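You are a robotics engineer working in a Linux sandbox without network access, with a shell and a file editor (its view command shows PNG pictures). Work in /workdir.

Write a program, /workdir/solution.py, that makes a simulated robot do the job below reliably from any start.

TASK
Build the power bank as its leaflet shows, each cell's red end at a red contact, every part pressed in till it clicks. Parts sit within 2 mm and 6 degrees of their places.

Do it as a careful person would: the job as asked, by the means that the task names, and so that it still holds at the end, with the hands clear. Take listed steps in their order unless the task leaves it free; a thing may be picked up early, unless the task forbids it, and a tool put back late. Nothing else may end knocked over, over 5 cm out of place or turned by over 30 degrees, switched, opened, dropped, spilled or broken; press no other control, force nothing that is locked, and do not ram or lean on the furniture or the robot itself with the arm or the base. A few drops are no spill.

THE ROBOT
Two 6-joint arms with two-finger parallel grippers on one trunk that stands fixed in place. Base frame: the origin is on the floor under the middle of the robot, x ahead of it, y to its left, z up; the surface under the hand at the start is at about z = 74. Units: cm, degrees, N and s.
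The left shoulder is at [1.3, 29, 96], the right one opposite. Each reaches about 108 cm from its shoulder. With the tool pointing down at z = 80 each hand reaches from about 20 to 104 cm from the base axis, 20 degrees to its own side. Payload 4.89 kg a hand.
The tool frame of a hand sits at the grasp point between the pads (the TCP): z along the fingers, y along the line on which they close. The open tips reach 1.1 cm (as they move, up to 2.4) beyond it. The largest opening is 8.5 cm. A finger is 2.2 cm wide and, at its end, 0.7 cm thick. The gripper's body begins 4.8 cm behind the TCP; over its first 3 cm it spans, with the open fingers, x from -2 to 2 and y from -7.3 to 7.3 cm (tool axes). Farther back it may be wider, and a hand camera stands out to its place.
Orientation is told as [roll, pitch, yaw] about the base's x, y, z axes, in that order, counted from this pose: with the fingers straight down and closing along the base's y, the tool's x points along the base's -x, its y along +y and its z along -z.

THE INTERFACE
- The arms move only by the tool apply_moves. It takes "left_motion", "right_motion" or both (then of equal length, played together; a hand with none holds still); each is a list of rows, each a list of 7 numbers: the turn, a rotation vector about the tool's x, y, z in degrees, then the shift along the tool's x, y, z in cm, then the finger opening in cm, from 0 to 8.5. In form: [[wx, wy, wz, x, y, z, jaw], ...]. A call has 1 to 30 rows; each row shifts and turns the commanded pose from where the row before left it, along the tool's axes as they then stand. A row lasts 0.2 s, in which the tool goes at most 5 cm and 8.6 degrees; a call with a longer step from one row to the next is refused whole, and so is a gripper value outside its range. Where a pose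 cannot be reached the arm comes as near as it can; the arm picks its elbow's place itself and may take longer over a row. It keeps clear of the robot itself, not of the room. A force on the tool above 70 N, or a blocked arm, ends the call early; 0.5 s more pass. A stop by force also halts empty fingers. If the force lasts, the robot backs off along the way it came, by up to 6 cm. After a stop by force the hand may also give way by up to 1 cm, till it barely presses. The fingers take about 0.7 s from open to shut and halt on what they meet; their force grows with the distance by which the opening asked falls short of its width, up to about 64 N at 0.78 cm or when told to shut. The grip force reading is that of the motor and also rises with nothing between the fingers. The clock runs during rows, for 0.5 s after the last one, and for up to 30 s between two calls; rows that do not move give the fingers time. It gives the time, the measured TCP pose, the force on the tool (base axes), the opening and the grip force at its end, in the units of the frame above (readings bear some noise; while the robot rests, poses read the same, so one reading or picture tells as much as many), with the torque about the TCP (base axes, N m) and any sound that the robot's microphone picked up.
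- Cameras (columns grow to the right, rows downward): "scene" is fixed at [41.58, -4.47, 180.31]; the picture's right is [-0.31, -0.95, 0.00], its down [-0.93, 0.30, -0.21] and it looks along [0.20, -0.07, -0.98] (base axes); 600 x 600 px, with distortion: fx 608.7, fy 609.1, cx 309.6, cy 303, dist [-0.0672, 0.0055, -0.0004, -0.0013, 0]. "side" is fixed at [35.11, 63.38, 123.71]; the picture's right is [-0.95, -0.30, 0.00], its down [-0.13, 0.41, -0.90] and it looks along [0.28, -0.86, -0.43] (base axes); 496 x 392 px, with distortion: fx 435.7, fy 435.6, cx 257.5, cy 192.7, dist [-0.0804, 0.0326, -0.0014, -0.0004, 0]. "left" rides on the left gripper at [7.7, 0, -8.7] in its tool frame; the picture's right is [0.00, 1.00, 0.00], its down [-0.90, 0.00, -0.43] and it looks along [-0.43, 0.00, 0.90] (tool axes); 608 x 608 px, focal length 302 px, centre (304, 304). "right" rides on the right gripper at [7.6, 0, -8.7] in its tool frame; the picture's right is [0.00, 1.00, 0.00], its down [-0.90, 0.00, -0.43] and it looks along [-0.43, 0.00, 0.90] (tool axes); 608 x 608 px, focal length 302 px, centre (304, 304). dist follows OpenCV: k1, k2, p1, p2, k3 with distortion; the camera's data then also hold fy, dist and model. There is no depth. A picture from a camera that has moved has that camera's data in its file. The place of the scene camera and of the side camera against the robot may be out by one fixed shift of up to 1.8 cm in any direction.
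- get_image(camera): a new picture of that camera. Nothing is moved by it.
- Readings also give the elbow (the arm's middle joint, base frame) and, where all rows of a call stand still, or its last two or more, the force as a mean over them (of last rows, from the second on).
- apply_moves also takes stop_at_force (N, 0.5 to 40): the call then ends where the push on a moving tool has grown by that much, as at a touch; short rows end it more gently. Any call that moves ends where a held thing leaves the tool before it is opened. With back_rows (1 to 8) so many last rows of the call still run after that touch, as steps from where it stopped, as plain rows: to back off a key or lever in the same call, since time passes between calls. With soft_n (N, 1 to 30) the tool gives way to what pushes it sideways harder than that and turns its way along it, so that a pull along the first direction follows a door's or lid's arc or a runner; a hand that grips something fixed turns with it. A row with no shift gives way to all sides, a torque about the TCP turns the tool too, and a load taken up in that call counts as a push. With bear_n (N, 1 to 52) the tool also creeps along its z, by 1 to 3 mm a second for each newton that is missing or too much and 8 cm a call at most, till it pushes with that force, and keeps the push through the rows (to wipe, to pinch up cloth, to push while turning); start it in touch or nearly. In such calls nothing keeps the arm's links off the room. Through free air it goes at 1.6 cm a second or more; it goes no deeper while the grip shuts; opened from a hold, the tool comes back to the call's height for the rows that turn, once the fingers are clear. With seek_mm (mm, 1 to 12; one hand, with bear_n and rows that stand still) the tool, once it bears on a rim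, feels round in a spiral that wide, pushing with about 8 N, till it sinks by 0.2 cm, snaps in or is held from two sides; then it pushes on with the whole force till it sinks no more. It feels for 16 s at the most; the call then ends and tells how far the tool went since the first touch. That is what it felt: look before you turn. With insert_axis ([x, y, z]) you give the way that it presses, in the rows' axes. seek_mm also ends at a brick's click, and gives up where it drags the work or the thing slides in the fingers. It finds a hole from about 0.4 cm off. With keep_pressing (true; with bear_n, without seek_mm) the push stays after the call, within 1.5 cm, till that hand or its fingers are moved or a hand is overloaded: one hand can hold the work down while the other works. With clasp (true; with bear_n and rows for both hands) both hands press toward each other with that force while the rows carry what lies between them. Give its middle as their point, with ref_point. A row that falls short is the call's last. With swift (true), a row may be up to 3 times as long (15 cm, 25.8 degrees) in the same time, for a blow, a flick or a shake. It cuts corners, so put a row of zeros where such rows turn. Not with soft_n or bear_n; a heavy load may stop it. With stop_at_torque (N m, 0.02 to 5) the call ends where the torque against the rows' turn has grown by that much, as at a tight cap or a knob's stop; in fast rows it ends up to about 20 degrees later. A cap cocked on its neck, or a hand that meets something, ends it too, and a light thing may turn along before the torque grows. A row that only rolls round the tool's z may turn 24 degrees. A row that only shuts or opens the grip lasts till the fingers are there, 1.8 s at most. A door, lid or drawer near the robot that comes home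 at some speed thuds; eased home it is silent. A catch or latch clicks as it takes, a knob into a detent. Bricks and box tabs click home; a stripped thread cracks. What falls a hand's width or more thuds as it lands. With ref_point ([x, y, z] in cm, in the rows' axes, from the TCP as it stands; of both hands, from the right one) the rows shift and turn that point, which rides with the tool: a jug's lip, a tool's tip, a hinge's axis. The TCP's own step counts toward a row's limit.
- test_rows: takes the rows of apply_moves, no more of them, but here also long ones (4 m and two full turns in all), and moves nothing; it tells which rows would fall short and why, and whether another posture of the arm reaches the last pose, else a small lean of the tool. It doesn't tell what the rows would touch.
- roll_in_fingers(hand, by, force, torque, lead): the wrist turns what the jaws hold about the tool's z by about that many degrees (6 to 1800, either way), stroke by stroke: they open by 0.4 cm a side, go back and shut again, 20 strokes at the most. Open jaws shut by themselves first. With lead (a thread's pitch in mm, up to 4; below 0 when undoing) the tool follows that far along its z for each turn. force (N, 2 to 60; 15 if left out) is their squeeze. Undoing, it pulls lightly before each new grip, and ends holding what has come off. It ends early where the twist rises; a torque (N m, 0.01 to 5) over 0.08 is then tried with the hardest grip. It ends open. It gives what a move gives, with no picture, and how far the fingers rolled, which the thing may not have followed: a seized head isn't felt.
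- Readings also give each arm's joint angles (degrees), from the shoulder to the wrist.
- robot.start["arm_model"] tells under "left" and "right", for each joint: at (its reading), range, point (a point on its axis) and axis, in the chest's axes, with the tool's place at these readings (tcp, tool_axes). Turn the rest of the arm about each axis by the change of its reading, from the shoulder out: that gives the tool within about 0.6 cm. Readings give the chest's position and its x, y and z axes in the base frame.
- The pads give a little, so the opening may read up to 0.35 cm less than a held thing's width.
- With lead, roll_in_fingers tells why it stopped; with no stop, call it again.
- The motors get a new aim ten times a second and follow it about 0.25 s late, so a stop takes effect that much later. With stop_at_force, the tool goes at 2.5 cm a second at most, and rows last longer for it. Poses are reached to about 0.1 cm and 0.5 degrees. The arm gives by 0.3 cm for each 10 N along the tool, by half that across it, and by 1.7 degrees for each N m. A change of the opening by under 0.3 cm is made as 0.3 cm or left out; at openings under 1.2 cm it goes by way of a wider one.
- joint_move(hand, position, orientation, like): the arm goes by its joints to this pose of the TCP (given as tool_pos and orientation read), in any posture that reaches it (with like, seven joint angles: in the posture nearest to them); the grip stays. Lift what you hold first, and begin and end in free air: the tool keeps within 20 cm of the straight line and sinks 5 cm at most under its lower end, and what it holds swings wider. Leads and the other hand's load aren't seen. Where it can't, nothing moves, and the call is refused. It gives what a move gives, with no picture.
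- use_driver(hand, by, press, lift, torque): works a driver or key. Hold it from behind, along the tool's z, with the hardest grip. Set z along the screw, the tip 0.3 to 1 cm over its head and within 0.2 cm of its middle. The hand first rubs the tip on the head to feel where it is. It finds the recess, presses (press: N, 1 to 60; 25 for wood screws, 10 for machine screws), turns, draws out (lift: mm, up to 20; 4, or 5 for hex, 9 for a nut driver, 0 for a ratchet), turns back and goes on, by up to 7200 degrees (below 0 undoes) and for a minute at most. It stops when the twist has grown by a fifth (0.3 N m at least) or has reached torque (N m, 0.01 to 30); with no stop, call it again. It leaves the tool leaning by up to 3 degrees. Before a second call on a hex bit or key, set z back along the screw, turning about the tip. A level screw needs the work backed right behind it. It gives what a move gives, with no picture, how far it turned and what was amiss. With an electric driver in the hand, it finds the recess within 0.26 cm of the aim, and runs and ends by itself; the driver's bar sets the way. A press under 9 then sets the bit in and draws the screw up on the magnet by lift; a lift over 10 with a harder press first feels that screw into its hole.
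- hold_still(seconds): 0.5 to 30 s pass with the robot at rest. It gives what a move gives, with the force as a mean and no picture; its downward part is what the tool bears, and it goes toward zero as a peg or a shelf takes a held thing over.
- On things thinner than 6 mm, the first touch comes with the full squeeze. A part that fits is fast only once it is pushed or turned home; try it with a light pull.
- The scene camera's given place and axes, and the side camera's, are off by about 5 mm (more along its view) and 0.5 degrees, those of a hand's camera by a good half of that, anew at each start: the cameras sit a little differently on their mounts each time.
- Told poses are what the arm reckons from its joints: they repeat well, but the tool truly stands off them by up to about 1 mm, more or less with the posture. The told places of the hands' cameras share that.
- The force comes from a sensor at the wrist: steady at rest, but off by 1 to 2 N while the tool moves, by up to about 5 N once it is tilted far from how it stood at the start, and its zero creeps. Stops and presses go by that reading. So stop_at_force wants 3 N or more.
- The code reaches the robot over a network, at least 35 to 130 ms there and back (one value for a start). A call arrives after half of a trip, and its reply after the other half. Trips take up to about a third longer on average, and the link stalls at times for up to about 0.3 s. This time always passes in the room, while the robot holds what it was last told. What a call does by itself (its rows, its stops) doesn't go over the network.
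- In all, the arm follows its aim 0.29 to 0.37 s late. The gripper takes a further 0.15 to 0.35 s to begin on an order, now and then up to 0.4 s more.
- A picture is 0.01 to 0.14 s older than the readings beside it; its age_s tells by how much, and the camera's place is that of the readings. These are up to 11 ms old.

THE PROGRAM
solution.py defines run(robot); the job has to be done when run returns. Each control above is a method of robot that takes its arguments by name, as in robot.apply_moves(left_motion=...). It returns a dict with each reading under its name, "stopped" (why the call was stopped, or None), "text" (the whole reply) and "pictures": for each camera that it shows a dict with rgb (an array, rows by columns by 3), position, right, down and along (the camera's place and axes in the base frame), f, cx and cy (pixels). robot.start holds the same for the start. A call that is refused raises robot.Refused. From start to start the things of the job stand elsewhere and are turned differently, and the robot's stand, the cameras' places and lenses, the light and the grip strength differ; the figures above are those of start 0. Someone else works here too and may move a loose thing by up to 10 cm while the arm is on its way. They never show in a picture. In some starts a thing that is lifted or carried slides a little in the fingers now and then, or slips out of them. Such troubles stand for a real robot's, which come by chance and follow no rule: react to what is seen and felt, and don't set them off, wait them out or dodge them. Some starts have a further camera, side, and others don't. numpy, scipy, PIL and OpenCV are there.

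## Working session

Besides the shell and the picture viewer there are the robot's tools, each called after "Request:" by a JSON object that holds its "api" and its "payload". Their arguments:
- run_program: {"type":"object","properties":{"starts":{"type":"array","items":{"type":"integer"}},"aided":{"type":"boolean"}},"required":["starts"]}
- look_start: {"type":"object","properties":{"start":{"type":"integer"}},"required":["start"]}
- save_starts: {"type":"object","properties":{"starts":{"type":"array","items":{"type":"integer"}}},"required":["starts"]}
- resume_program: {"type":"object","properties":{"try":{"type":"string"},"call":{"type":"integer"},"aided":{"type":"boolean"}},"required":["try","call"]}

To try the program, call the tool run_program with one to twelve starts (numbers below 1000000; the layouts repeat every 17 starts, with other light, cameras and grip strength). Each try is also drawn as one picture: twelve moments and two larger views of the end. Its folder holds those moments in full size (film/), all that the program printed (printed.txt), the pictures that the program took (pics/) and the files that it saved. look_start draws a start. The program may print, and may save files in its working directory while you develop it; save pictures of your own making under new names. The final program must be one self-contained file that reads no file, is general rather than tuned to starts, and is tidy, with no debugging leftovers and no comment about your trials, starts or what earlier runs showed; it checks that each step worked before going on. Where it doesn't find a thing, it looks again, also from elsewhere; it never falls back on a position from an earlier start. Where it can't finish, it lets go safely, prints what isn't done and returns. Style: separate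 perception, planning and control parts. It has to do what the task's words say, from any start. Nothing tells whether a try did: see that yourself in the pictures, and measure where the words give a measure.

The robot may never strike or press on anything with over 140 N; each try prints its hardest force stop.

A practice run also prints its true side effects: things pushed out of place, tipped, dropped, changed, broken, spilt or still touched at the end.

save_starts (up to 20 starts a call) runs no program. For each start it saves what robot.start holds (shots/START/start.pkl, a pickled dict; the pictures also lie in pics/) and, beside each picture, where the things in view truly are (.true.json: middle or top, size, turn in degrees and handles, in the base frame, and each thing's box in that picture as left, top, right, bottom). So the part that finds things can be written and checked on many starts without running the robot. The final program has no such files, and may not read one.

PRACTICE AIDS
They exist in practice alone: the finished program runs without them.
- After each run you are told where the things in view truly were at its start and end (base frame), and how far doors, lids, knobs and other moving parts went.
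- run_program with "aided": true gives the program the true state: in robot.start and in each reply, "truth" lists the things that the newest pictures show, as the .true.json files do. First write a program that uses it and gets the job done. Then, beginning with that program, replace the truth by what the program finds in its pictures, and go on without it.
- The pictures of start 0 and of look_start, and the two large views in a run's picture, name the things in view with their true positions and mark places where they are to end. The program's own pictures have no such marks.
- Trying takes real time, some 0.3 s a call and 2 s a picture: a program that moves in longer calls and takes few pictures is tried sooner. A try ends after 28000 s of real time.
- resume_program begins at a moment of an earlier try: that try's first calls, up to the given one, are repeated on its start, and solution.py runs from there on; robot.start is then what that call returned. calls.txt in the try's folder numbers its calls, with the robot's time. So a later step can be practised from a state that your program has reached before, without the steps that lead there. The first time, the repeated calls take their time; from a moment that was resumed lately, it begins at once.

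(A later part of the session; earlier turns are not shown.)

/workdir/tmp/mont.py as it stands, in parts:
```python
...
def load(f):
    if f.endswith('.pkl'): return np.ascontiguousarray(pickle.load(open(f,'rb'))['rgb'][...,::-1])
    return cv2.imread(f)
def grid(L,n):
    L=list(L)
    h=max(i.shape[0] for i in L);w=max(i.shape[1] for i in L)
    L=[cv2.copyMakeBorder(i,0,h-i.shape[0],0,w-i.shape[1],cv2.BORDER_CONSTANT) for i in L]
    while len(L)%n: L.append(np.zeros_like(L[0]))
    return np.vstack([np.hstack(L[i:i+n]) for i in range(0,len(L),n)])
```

```bash
cd /workdir && ls && ls dev tmp runs && cat dev/base.py
```

```text
dev
pics
runs
shots
solution.py
start0
tmp
dev:
base.py
e1.py
e2.py
e3.py
e4.py
e5.py

runs:
002_start0
003_start16
004_start16
005_start16
006_start16
007_start12
007_start16
007_start4
007_start9

tmp:
a.png
b.png
ba.py
c.png
cal2.py
geo.py
m0.png
m1.png
m2.png
mont.py
pv.py
tab.py
xs.py
import numpy as np, cv2, pickle, time
from scipy.spatial.transform import Rotation as Rot
R0=np.diag([-1.,1,-1])
def Rof(rpy): return Rot.from_euler('xyz',rpy,degrees=True).as_matrix()@R0
class Arm:
    def __init__(s,robot,hand):
        s.r=robot;s.h=hand;s.take(robot.start);s.jaw=min(8.5,s.width);s.n=0
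    def take(s,d):
        s.d=d;s.p=np.array(d[s.h+'_tool_pos'],float);s.R=Rof(d[s.h+'_orientation']);s.width=d[s.h+'_gripper_width'];s.F=np.array(d[s.h+'_force'])
    def heading(s,p):
        sg=1 if s.h=='right' else -1
        d=np.array(p[:2])-[6,-42*sg]
        return np.degrees(np.arctan2(d[1],d[0])-sg*np.arcsin(min(1,13.4/np.linalg.norm(d))))
    def split(s,p,R):
        z=R[:,2];ax=np.cross([0,0,-1.],z);n=np.linalg.norm(ax)
        lean=ax/max(n,1e-12)*np.arctan2(n,-z[2]);Y=Rot.from_rotvec(-lean).as_matrix()@R@R0
        yaw=np.degrees(np.arctan2(Y[1,0],Y[0,0]));h=s.heading(p-24.19*z)
        return h+(yaw-h+180)%360-180,lean
    def rows(s,p,R,jaw,step=4.5,turn=8.):
        p=np.array(p,float);y0,l0=s.split(s.p,s.R);y1,l1=s.split(p,R)
        n=max(1,int(np.ceil(max(np.linalg.norm(p-s.p)/step,(abs(y1-y0)+np.degrees(np.linalg.norm(l1-l0)))/turn))))
        out=[];Rc=s.R
        for i in range(1,n+1):
            f=i/n;Rn=Rot.from_rotvec(l0+(l1-l0)*f).as_matrix()@Rof([0,0,y0+(y1-y0)*f])
            out.append([*Rot.from_matrix(Rc.T@Rn).as_rotvec(degrees=True),*(Rc.T@(p-s.p)/n),jaw]);Rc=Rn
        return [[float(x) for x in r] for r in out]
    def do(s,rows,**k):
        d=s.r.apply_moves(**{s.h+'_motion':rows},**k);s.take(d);return d
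    def go(s,p,R=None,jaw=None,step=4.5,fix=1,**k):
        if R is None:R=s.R
        if jaw is not None:s.jaw=jaw
        rows=s.rows(p,R,s.jaw,step)
        while len(rows)>30:
            s.do(rows[:30],**k);rows=s.rows(p,R,s.jaw,step)
        d=s.do(rows,**k)
        if d['stopped'] or np.linalg.norm(s.p-p)>0.25: print('go',np.round(p,2),'err',np.round(s.p-p,2),np.round(Rot.from_matrix(s.R@R.T).as_rotvec(degrees=True),2),d['stopped'],list(d['pictures']))
        if fix and not d['stopped'] and np.linalg.norm(s.p-p)>0.3: return s.go(p,R,fix=fix-1)
        return d
    def fine(s,p,R=None,n=4,v=False):
        if R is None:R=s.R
        s.go(p,R)
        for i in range(n):
            e=s.p-p;r=Rot.from_matrix(s.R@R.T).as_rotvec(degrees=True)
            if v: print(' fine',i,np.round(e,2),np.round(r,1),np.round(s.d[s.h+'_joint angles'],1))
            elif np.abs(e).max()<0.025 and np.abs(r).max()<0.15:break
            s.go(p,R)
    def snap(s,name):
        d=s.r.get_image(camera=s.h);pic=d['pictures'][s.h]
        if s.h+'_tool_pos' in d: s.take(d)
        pic=dict(pic,tcp=s.p,R=s.R,width=s.width,truth=d.get('truth'))
        pickle.dump(pic,open(name+'.pkl','wb'));return pic
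```

```bash
cd /workdir && cat dev/e4.py && cat tmp/geo.py tmp/mont.py tmp/pv.py tmp/ba.py
```

```text
def Rz(a): return Rot.from_euler('z',a,degrees=True).as_matrix()
def tip(w): return np.interp(w,[0,2,3.5,5,6.8,8.5],[2.4,2.42,2.33,2.12,1.7,1.09])
def truth(robot,name,near=None):
    T=robot.get_image(camera='scene')['truth']+robot.get_image(camera='right')['truth']
    L=[t for t in T if name in t['name']]
    if near is not None: L.sort(key=lambda t:np.linalg.norm(np.array(t['centre'][:2])-near[:2]))
    return L[0] if L else None
def say(tag,a):
    d=a.d;print(tag,np.round(a.p,2),'tip',round(a.p[2]-tip(a.width)-74,2),'F',a.F,'w',a.width,d['right_grip_force'],(d['stopped'] or '')[:60],{k:v for k,v in d.items() if 'sound' in k or 'hear' in k},[l for l in d['text'].split('\n') if ':' not in l or 'click' in l])
def jaw(a,j): a.jaw=j;a.do([[0]*6+[j]]*2)
def down(a,dz,f,step=0.1):
    n=min(30,int(np.ceil(dz/step)));return a.do([[0,0,0,0,0,dz/n,a.jaw]]*n,stop_at_force=f)
def up(a,dz): a.go(a.p+[0,0,dz])
def pick(a,c,yaw,tipz,w,op=1.2,sq=0.3):
    a.go([c[0],c[1],82],Rof([0,0,yaw]),jaw=w+op);a.fine([c[0],c[1],tipz+tip(w)],Rof([0,0,yaw]));jaw(a,w-sq);say('grip',a);up(a,4)
def press(a,P,yaw,top,name):
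    a.go([P[0],P[1],top+2.4+0.8],Rof([0,0,yaw]),jaw=0);down(a,2,4);say(' touch',a)
    for i in range(9):
        a.do([[0,0,0,0,0,0.2,0]]);say('  p',a)
        if a.F[2]>40 or 'click' in a.d['text']:break
    up(a,3);print(truth(a.r,name,P))
def run(robot):
    a=Arm(robot,'right');l=Arm(robot,'left')
    l.go([55,35,105])
    a.go([50,-20,90],Rof([0,0,0]))
    for q in ([55,-10,85],[45,-15,80]): a.fine(np.array(q),Rof([0,0,q[0]]),5,True)
    a.take(robot.hold_still(seconds=2));print(a.p)
    pick(a,[49.9,-23],-16.75,74.2,5.1,2);a.go([45,-10,80],Rof([0,0,90]));down(a,5,5,.2);say('put',a);jaw(a,7);up(a,8)
    t=truth(robot,'white');print(t);C=np.array(t['centre'])*[1,1,0];Y=t['yaw']
    for c,y,v in (((57.5,-2.7,75.4),90,1.11),((61.7,-2.7,75.4),-90,-1.11)):
        pick(a,c,y,c[2]-0.3,1.84);a.snap(f'held{v}')
        P=C+Rz(Y)@[-5.72,v,0];a.fine([P[0],P[1],80],Rof([0,0,Y]));a.snap(f'over{v}');down(a,3.5,4);say('set',a);jaw(a,2.3);say('open',a);up(a,3);print(truth(robot,'cell',P));a.snap(f'laid{v}')
        press(a,P,Y,76.6,'cell');up(a,3)
    pick(a,[70,-17.9],-104,75.8,2.2);a.snap('heldtorch');P=C+Rz(Y)@[7.31,0,0];a.fine([P[0],P[1],79],Rof([0,0,Y]));a.snap('overtorch');down(a,3,4);say('set',a);jaw(a,2.8);up(a,3);print(truth(robot,'torch'))
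    press(a,P,Y,75.6,'torch');a.snap('torchin')
import numpy as np, cv2, pickle, json
def rays(p,uv):
    uv=np.asarray(uv,float).reshape(-1,2)
    K=np.array([[p['f'],0,p['cx']],[0,p.get('fy',p['f']),p['cy']],[0,0,1]])
    n=cv2.undistortPoints(uv[:,None],K,np.array(p.get('dist',np.zeros(5)),float))[:,0]
    return n[:,:1]*np.array(p['right'])+n[:,1:]*np.array(p['down'])+np.array(p['along'])
def hit(p,uv,z):
    r=rays(p,uv);o=np.array(p['position'])
    return o+r*((z-o[2])/r[:,2:])
def tri(ps,uvs):
    A=np.zeros((3,3));b=np.zeros(3)
    for p,uv in zip(ps,uvs):
        r=rays(p,uv)[0];r/=np.linalg.norm(r);M=np.eye(3)-np.outer(r,r);A+=M;b+=M@np.array(p['position'])
    return np.linalg.solve(A,b)
def proj(p,X):
    X=np.asarray(X,float);d=X-np.array(p['position'])
    z=d@np.array(p['along']);x=d@np.array(p['right'])/z;y=d@np.array(p['down'])/z
    if 'dist' in p and p['dist'] is not None:
        k1,k2,p1,p2,k3=p['dist'];r2=x*x+y*y;g=1+k1*r2+k2*r2**2+k3*r2**3
        x,y=x*g+2*p1*x*y+p2*(r2+2*x*x),y*g+p1*(r2+2*y*y)+2*p2*x*y
    return np.stack([p['f']*x+p['cx'],p.get('fy',p['f'])*y+p['cy']],-1)
def ortho(p,x0,x1,y0,y1,z,s):
    xs=np.arange(x1,x0,-1/s);ys=np.arange(y1,y0,-1/s)
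    X=np.stack(np.broadcast_arrays(xs[:,None],ys[None],z),-1)
    uv=proj(p,X).astype(np.float32)
    return cv2.remap(np.ascontiguousarray(p['rgb'][...,::-1]),uv[...,0],uv[...,1],cv2.INTER_CUBIC)
import sys,pickle,cv2,numpy as np
def load(f):
    if f.endswith('.pkl'): return np.ascontiguousarray(pickle.load(open(f,'rb'))['rgb'][...,::-1])
    return cv2.imread(f)
def grid(L,n):
    L=list(L)
    h=max(i.shape[0] for i in L);w=max(i.shape[1] for i in L)
    L=[cv2.copyMakeBorder(i,0,h-i.shape[0],0,w-i.shape[1],cv2.BORDER_CONSTANT) for i in L]
    while len(L)%n: L.append(np.zeros_like(L[0]))
    return np.vstack([np.hstack(L[i:i+n]) for i in range(0,len(L),n)])
from ba import *
from mont import grid
def Rz(a): return Rot.from_euler('z',a,degrees=True).as_matrix()
def portho(p,c,yaw,u0,u1,v0,v1,z,s,ticks=True,gain=1):
    us=u0+(np.arange(int((u1-u0)*s)))/s;vs=v1-(np.arange(int((v1-v0)*s)))/s
    L=np.stack(np.broadcast_arrays(us[None],vs[:,None],0),-1)
    X=L@Rz(yaw).T+np.array([c[0],c[1],z])
    uv=(proj(p,X)-0.5).astype(np.float32)
    o=cv2.remap(np.ascontiguousarray(p['rgb'][...,::-1]),uv[...,0],uv[...,1],cv2.INTER_CUBIC)
    o=np.clip(o.astype(float)*gain,0,255).astype(np.uint8)
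    if ticks:
        for u in range(int(np.ceil(u0)),int(u1)+1):
            x=int(round((u-u0)*s));cv2.line(o,(x,0),(x,10),(0,255,255));cv2.putText(o,str(u),(x+2,20),0,.4,(0,255,255))
            for v in range(int(np.ceil(v0)),int(v1)+1): cv2.circle(o,(x,int(round((v1-v)*s))),1,(255,0,255),-1)
        for v in range(int(np.ceil(v0)),int(v1)+1):
            y=int(round((v1-v)*s));cv2.line(o,(0,y),(10,y),(0,255,255));cv2.putText(o,str(v),(12,y+4),0,.4,(0,255,255))
    return o
CAL=np.array([0.096,-0.049,0.137,-0.139,0.157,-0.017])
def L(n,r='../runs/003_start16/'): return corrected(pickle.load(open(r+n+'.pkl','rb')),CAL)
import pickle,glob,sys,time,numpy as np,cv2
from scipy.spatial.transform import Rotation as Rot
from scipy.optimize import least_squares
from geo import *
np.set_printoptions(precision=3,suppress=True,linewidth=150)
def pose(p):
    M=np.array([p['right'],p['down'],p['along']]).T
    u,_,v=np.linalg.svd(M);return u@v,np.array(p['position'],float)
def corrected(p,x):
    R,t=pose(p);q=dict(p);R2=R@Rot.from_rotvec(x[:3],degrees=True).as_matrix()
    q.update(position=t+R@x[3:6],right=R2[:,0],down=R2[:,1],along=R2[:,2]);return q
def feats(p,z=74.8,s=20):
    c=np.array(p['position']);x1,y1=c[0]+18,c[1]+18
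    o=cv2.cvtColor(ortho(p,x1-36,x1,y1-36,y1,z,s),cv2.COLOR_BGR2GRAY)
    k,d=cv2.SIFT_create(contrastThreshold=0.02).detectAndCompute(o,None)
    pt=np.array([i.pt for i in k])-0.25
    X=np.c_[x1-pt[:,1]/s,y1-pt[:,0]/s,np.full(len(pt),z)];uv=proj(p,X)
    ok=(uv[:,1]<340)&(uv.min(1)>8)&(uv[:,0]<600)&(np.array([i.size for i in k])<12)
    return X[ok],uv[ok],d[ok]
def match(P):
    F=[feats(p) for p in P];out=[]
    for i in range(len(P)):
        for j in range(i):
            a,b=F[i],F[j]
            if len(a[0])<2 or len(b[0])<2: continue
            for m,n in cv2.BFMatcher().knnMatch(a[2],b[2],k=2):
                if m.distance<0.7*n.distance and np.linalg.norm(a[0][m.queryIdx]-b[0][m.trainIdx])<2: out.append((i,j,*a[1][m.queryIdx],*b[1][m.trainIdx]))
    return np.array(out)
def resid(x,P,M):
    PR=[pose(p) for p in P];R=np.array([a for a,b in PR]);t=np.array([b for a,b in PR])
    t=t+R@x[3:6];R=R@Rot.from_rotvec(x[:3],degrees=True).as_matrix()
    f=P[0]['f']*(1+(x[6] if len(x)>6 else 0))
    i,j=M[:,0].astype(int),M[:,1].astype(int);c=304+(x[7] if len(x)>7 else -0.5)
    def ray(k,uv):
        r=np.einsum('nij,nj->ni',R[k],np.c_[(uv-c)/f,np.ones(len(k))]);return r/np.linalg.norm(r,axis=1)[:,None]
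    a,b=ray(i,M[:,2:4]),ray(j,M[:,4:6]);n=np.cross(a,b);n/=np.linalg.norm(n,axis=1)[:,None]
    return np.sum(n*(t[i]-t[j]),1)
if __name__=='__main__':
    fs=[f for f in sorted(glob.glob(sys.argv[1]+'/*_*.pkl')) if '170' not in f or 'grey' not in f]
    P=[pickle.load(open(f,'rb')) for f in fs]
    t=time.time();M=match(P);print(len(M),time.time()-t)
    for n in (6,7):
        r=least_squares(lambda x:np.r_[resid(x,P,M),x[3:6]*0.05],np.zeros(n),loss='cauchy',f_scale=0.02)
        e=resid(r.x,P,M);print(r.x,np.median(abs(resid(r.x*0,P,M))),np.median(abs(e)),np.percentile(abs(e),80))
        if n==6: np.save(sys.argv[1]+'/cal.npy',r.x)
    for k in range(4):
        m=M[k::4];r=least_squares(lambda x:np.r_[resid(x,P,m),x[3:6]*0.05],np.zeros(6),loss='cauchy',f_scale=0.02);print(r.x)
```

```bash
cd /workdir/tmp && ls ../runs/007_start4 ../runs/004_start16 ../runs/006_start16 && python -c "
from mont import *
for s in (4,):
    cv2.imwrite('a.png',grid([load(f'../runs/007_start{s}/{n}.pkl') for n in ('sv_l1','sv_r1','sv_l0','sv_r0')],2))
"
```

```text
../runs/004_start16:
board_-90.pkl
board_0.pkl
board_90.pkl
board_top.pkl
btn_0.pkl
cal_0.pkl
cal_1.pkl
cal_10.pkl
cal_11.pkl
cal_12.pkl
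cal_13.pkl
cal_14.pkl
cal_2.pkl
cal_3.pkl
cal_4.pkl
cal_5.pkl
cal_6.pkl
cal_7.pkl
cal_8.pkl
cal_9.pkl
calls.txt
cover_top.pkl
disp_-90.pkl
disp_0.pkl
disp_90.pkl
disp_top.pkl
film
film.png
fuse_-90.pkl
fuse_0.pkl
fuse_90.pkl
fuse_top.pkl
gm_-90.pkl
gm_0.pkl
gm_90.pkl
gm_top.pkl
gr_-90.pkl
gr_0.pkl
gr_top.pkl
pane_-90.pkl
pane_0.pkl
pane_90.pkl
pane_top.pkl
pics
printed.txt
solution.py
torch_-90.pkl
torch_0.pkl
torch_90.pkl
torch_top.pkl
wh_-90.pkl
wh_0.pkl
wh_90.pkl
wh_top.pkl

../runs/006_start16:
calls.txt
film
film.png
held-1.11.pkl
held1.11.pkl
heldtorch.pkl
laid-1.11.pkl
laid1.11.pkl
over-1.11.pkl
over1.11.pkl
overtorch.pkl
pics
printed.txt
solution.py
torchin.pkl

../runs/007_start4:
board.pkl
button.pkl
calls.txt
cell0.pkl
cell1.pkl
cell2.pkl
cover.pkl
display.pkl
film
film.png
fuse.pkl
grey.pkl
pane.pkl
pics
printed.txt
solution.py
sv_l0.pkl
sv_l1.pkl
sv_r0.pkl
sv_r1.pkl
torch.pkl
white.pkl
```

View /workdir/tmp/a.png

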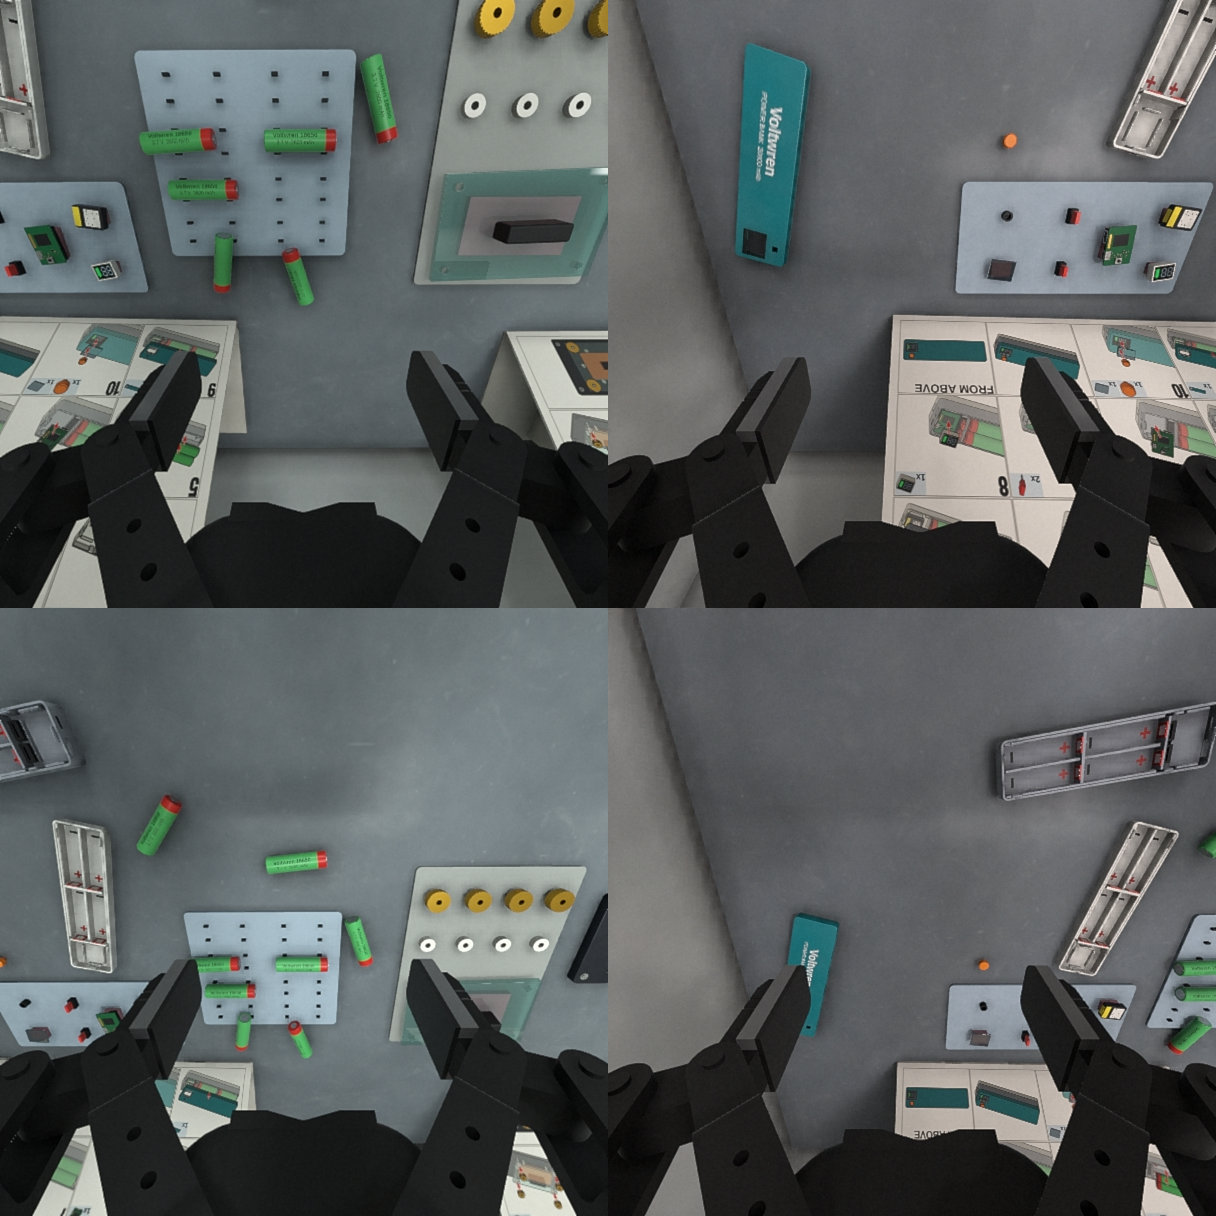

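```bash
cd /workdir/tmp && python -c "
from mont import *
L=[]
for s in (4,12):
    L+=[load(f'../runs/007_start{s}/{n}.pkl')[:400] for n in ('torch','white','cover')]
L+=[load(f'../runs/006_start16/{n}.pkl')[:400] for n in ('over1.11','over-1.11','overtorch')]
cv2.imwrite('a.png',grid(L,3))
"; cat ../dev/e5.py
```

```text
def Rz(a): return Rot.from_euler('z',a,degrees=True).as_matrix()
def tip(w): return np.interp(w,[0,2,3.5,5,6.8,8.5],[2.4,2.42,2.33,2.12,1.7,1.09])
def run(robot):
    a=Arm(robot,'right');l=Arm(robot,'left');T={}
    def keep(p):
        for t in p['truth']: T[t['name'],tuple(np.round(np.array(t['centre'][:2])))]=t
    l.go([52,12,98]);a.go([52,-36,98]);keep(a.snap('sv_r0'));keep(l.snap('sv_l0'))
    l.go([76,12,98]);a.go([76,-36,98]);keep(a.snap('sv_r1'));keep(l.snap('sv_l1'))
    cells=[t for t in T.values() if 'cell' in t['name']]
    cells.sort(key=lambda t:-min(t['tilt']%180,-t['tilt']%180) if t['centre'][2]>75 else 0)
    for k,t in enumerate(cells[:3]):
        y=(t['yaw']+120)%180-120;l.go([*t['centre'][:2],t['centre'][2]+5.5],Rof([0,0,y]),jaw=3);l.snap(f'cell{k}');l.go(l.p+[0,0,4])
    l.go([50,35,100],Rof([0,0,0]))
    k=0
    for n,w in (('torch',2.2),('display',1.8),('board',4),('fuse',1.1),('pane',2.3),('button',1.2),('white',5.1),('grey',5.1),('cover',5.1)):
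        for t in [t for t in T.values() if n in t['name']][:1]:
            c=np.array(t['centre']);y=(t['yaw']+135)%180-135
            if n=='button':y=0
            R=Rof([0,0,y]);p=np.array([c[0],c[1],t['foot_top_z'][1]+4.9])
            if p[1]<-38: p[1]=-38;p[2]+=2;R=Rof([0,0,-60])
            a.go(p,R,jaw=w+1.2);a.snap(n)
    if abs(robot.start['left_tool_pos'][0]-55.07)<0.01:
        a.go([45,-5,82],Rof([0,0,-90]));log=[];c=np.zeros(3)
        rng=np.random.default_rng(0)
        steps=[(0.02,0,0)]*8+[(-0.02,0,0)]*8+[(0,0.02,0)]*8+[(0,-0.02,0)]*8+[(0,0,0.1)]*8+[(0,0,-0.8),(0,0,0.8)]*3+[(1,0,0),(-1,0,0)]*3+[(0,0,0)]*2
        p0=a.p.copy();R=a.R.copy()
        for s in steps:
            a.do([[0,0,0,*s,a.jaw]]);c+=s
            print(s,np.round(R.T@(a.p-p0)-c,2),np.round(Rot.from_matrix(R.T@a.R).as_rotvec(degrees=True),1),np.delete(a.d['right_joint angles'],2))
        b=[t for t in T.values() if 'button' in t['name']][0]['centre']
        a.go([b[0],b[1]+9,86],Rof([0,0,-90]),jaw=8.5)
        for k,(y,tl) in enumerate(((-90,35),(-135,35))):
            R=Rof([0,-tl,y]);a.go(np.array(b)+Rz(y)@[1,0,6],R);a.snap(f'btnside{k}')
```

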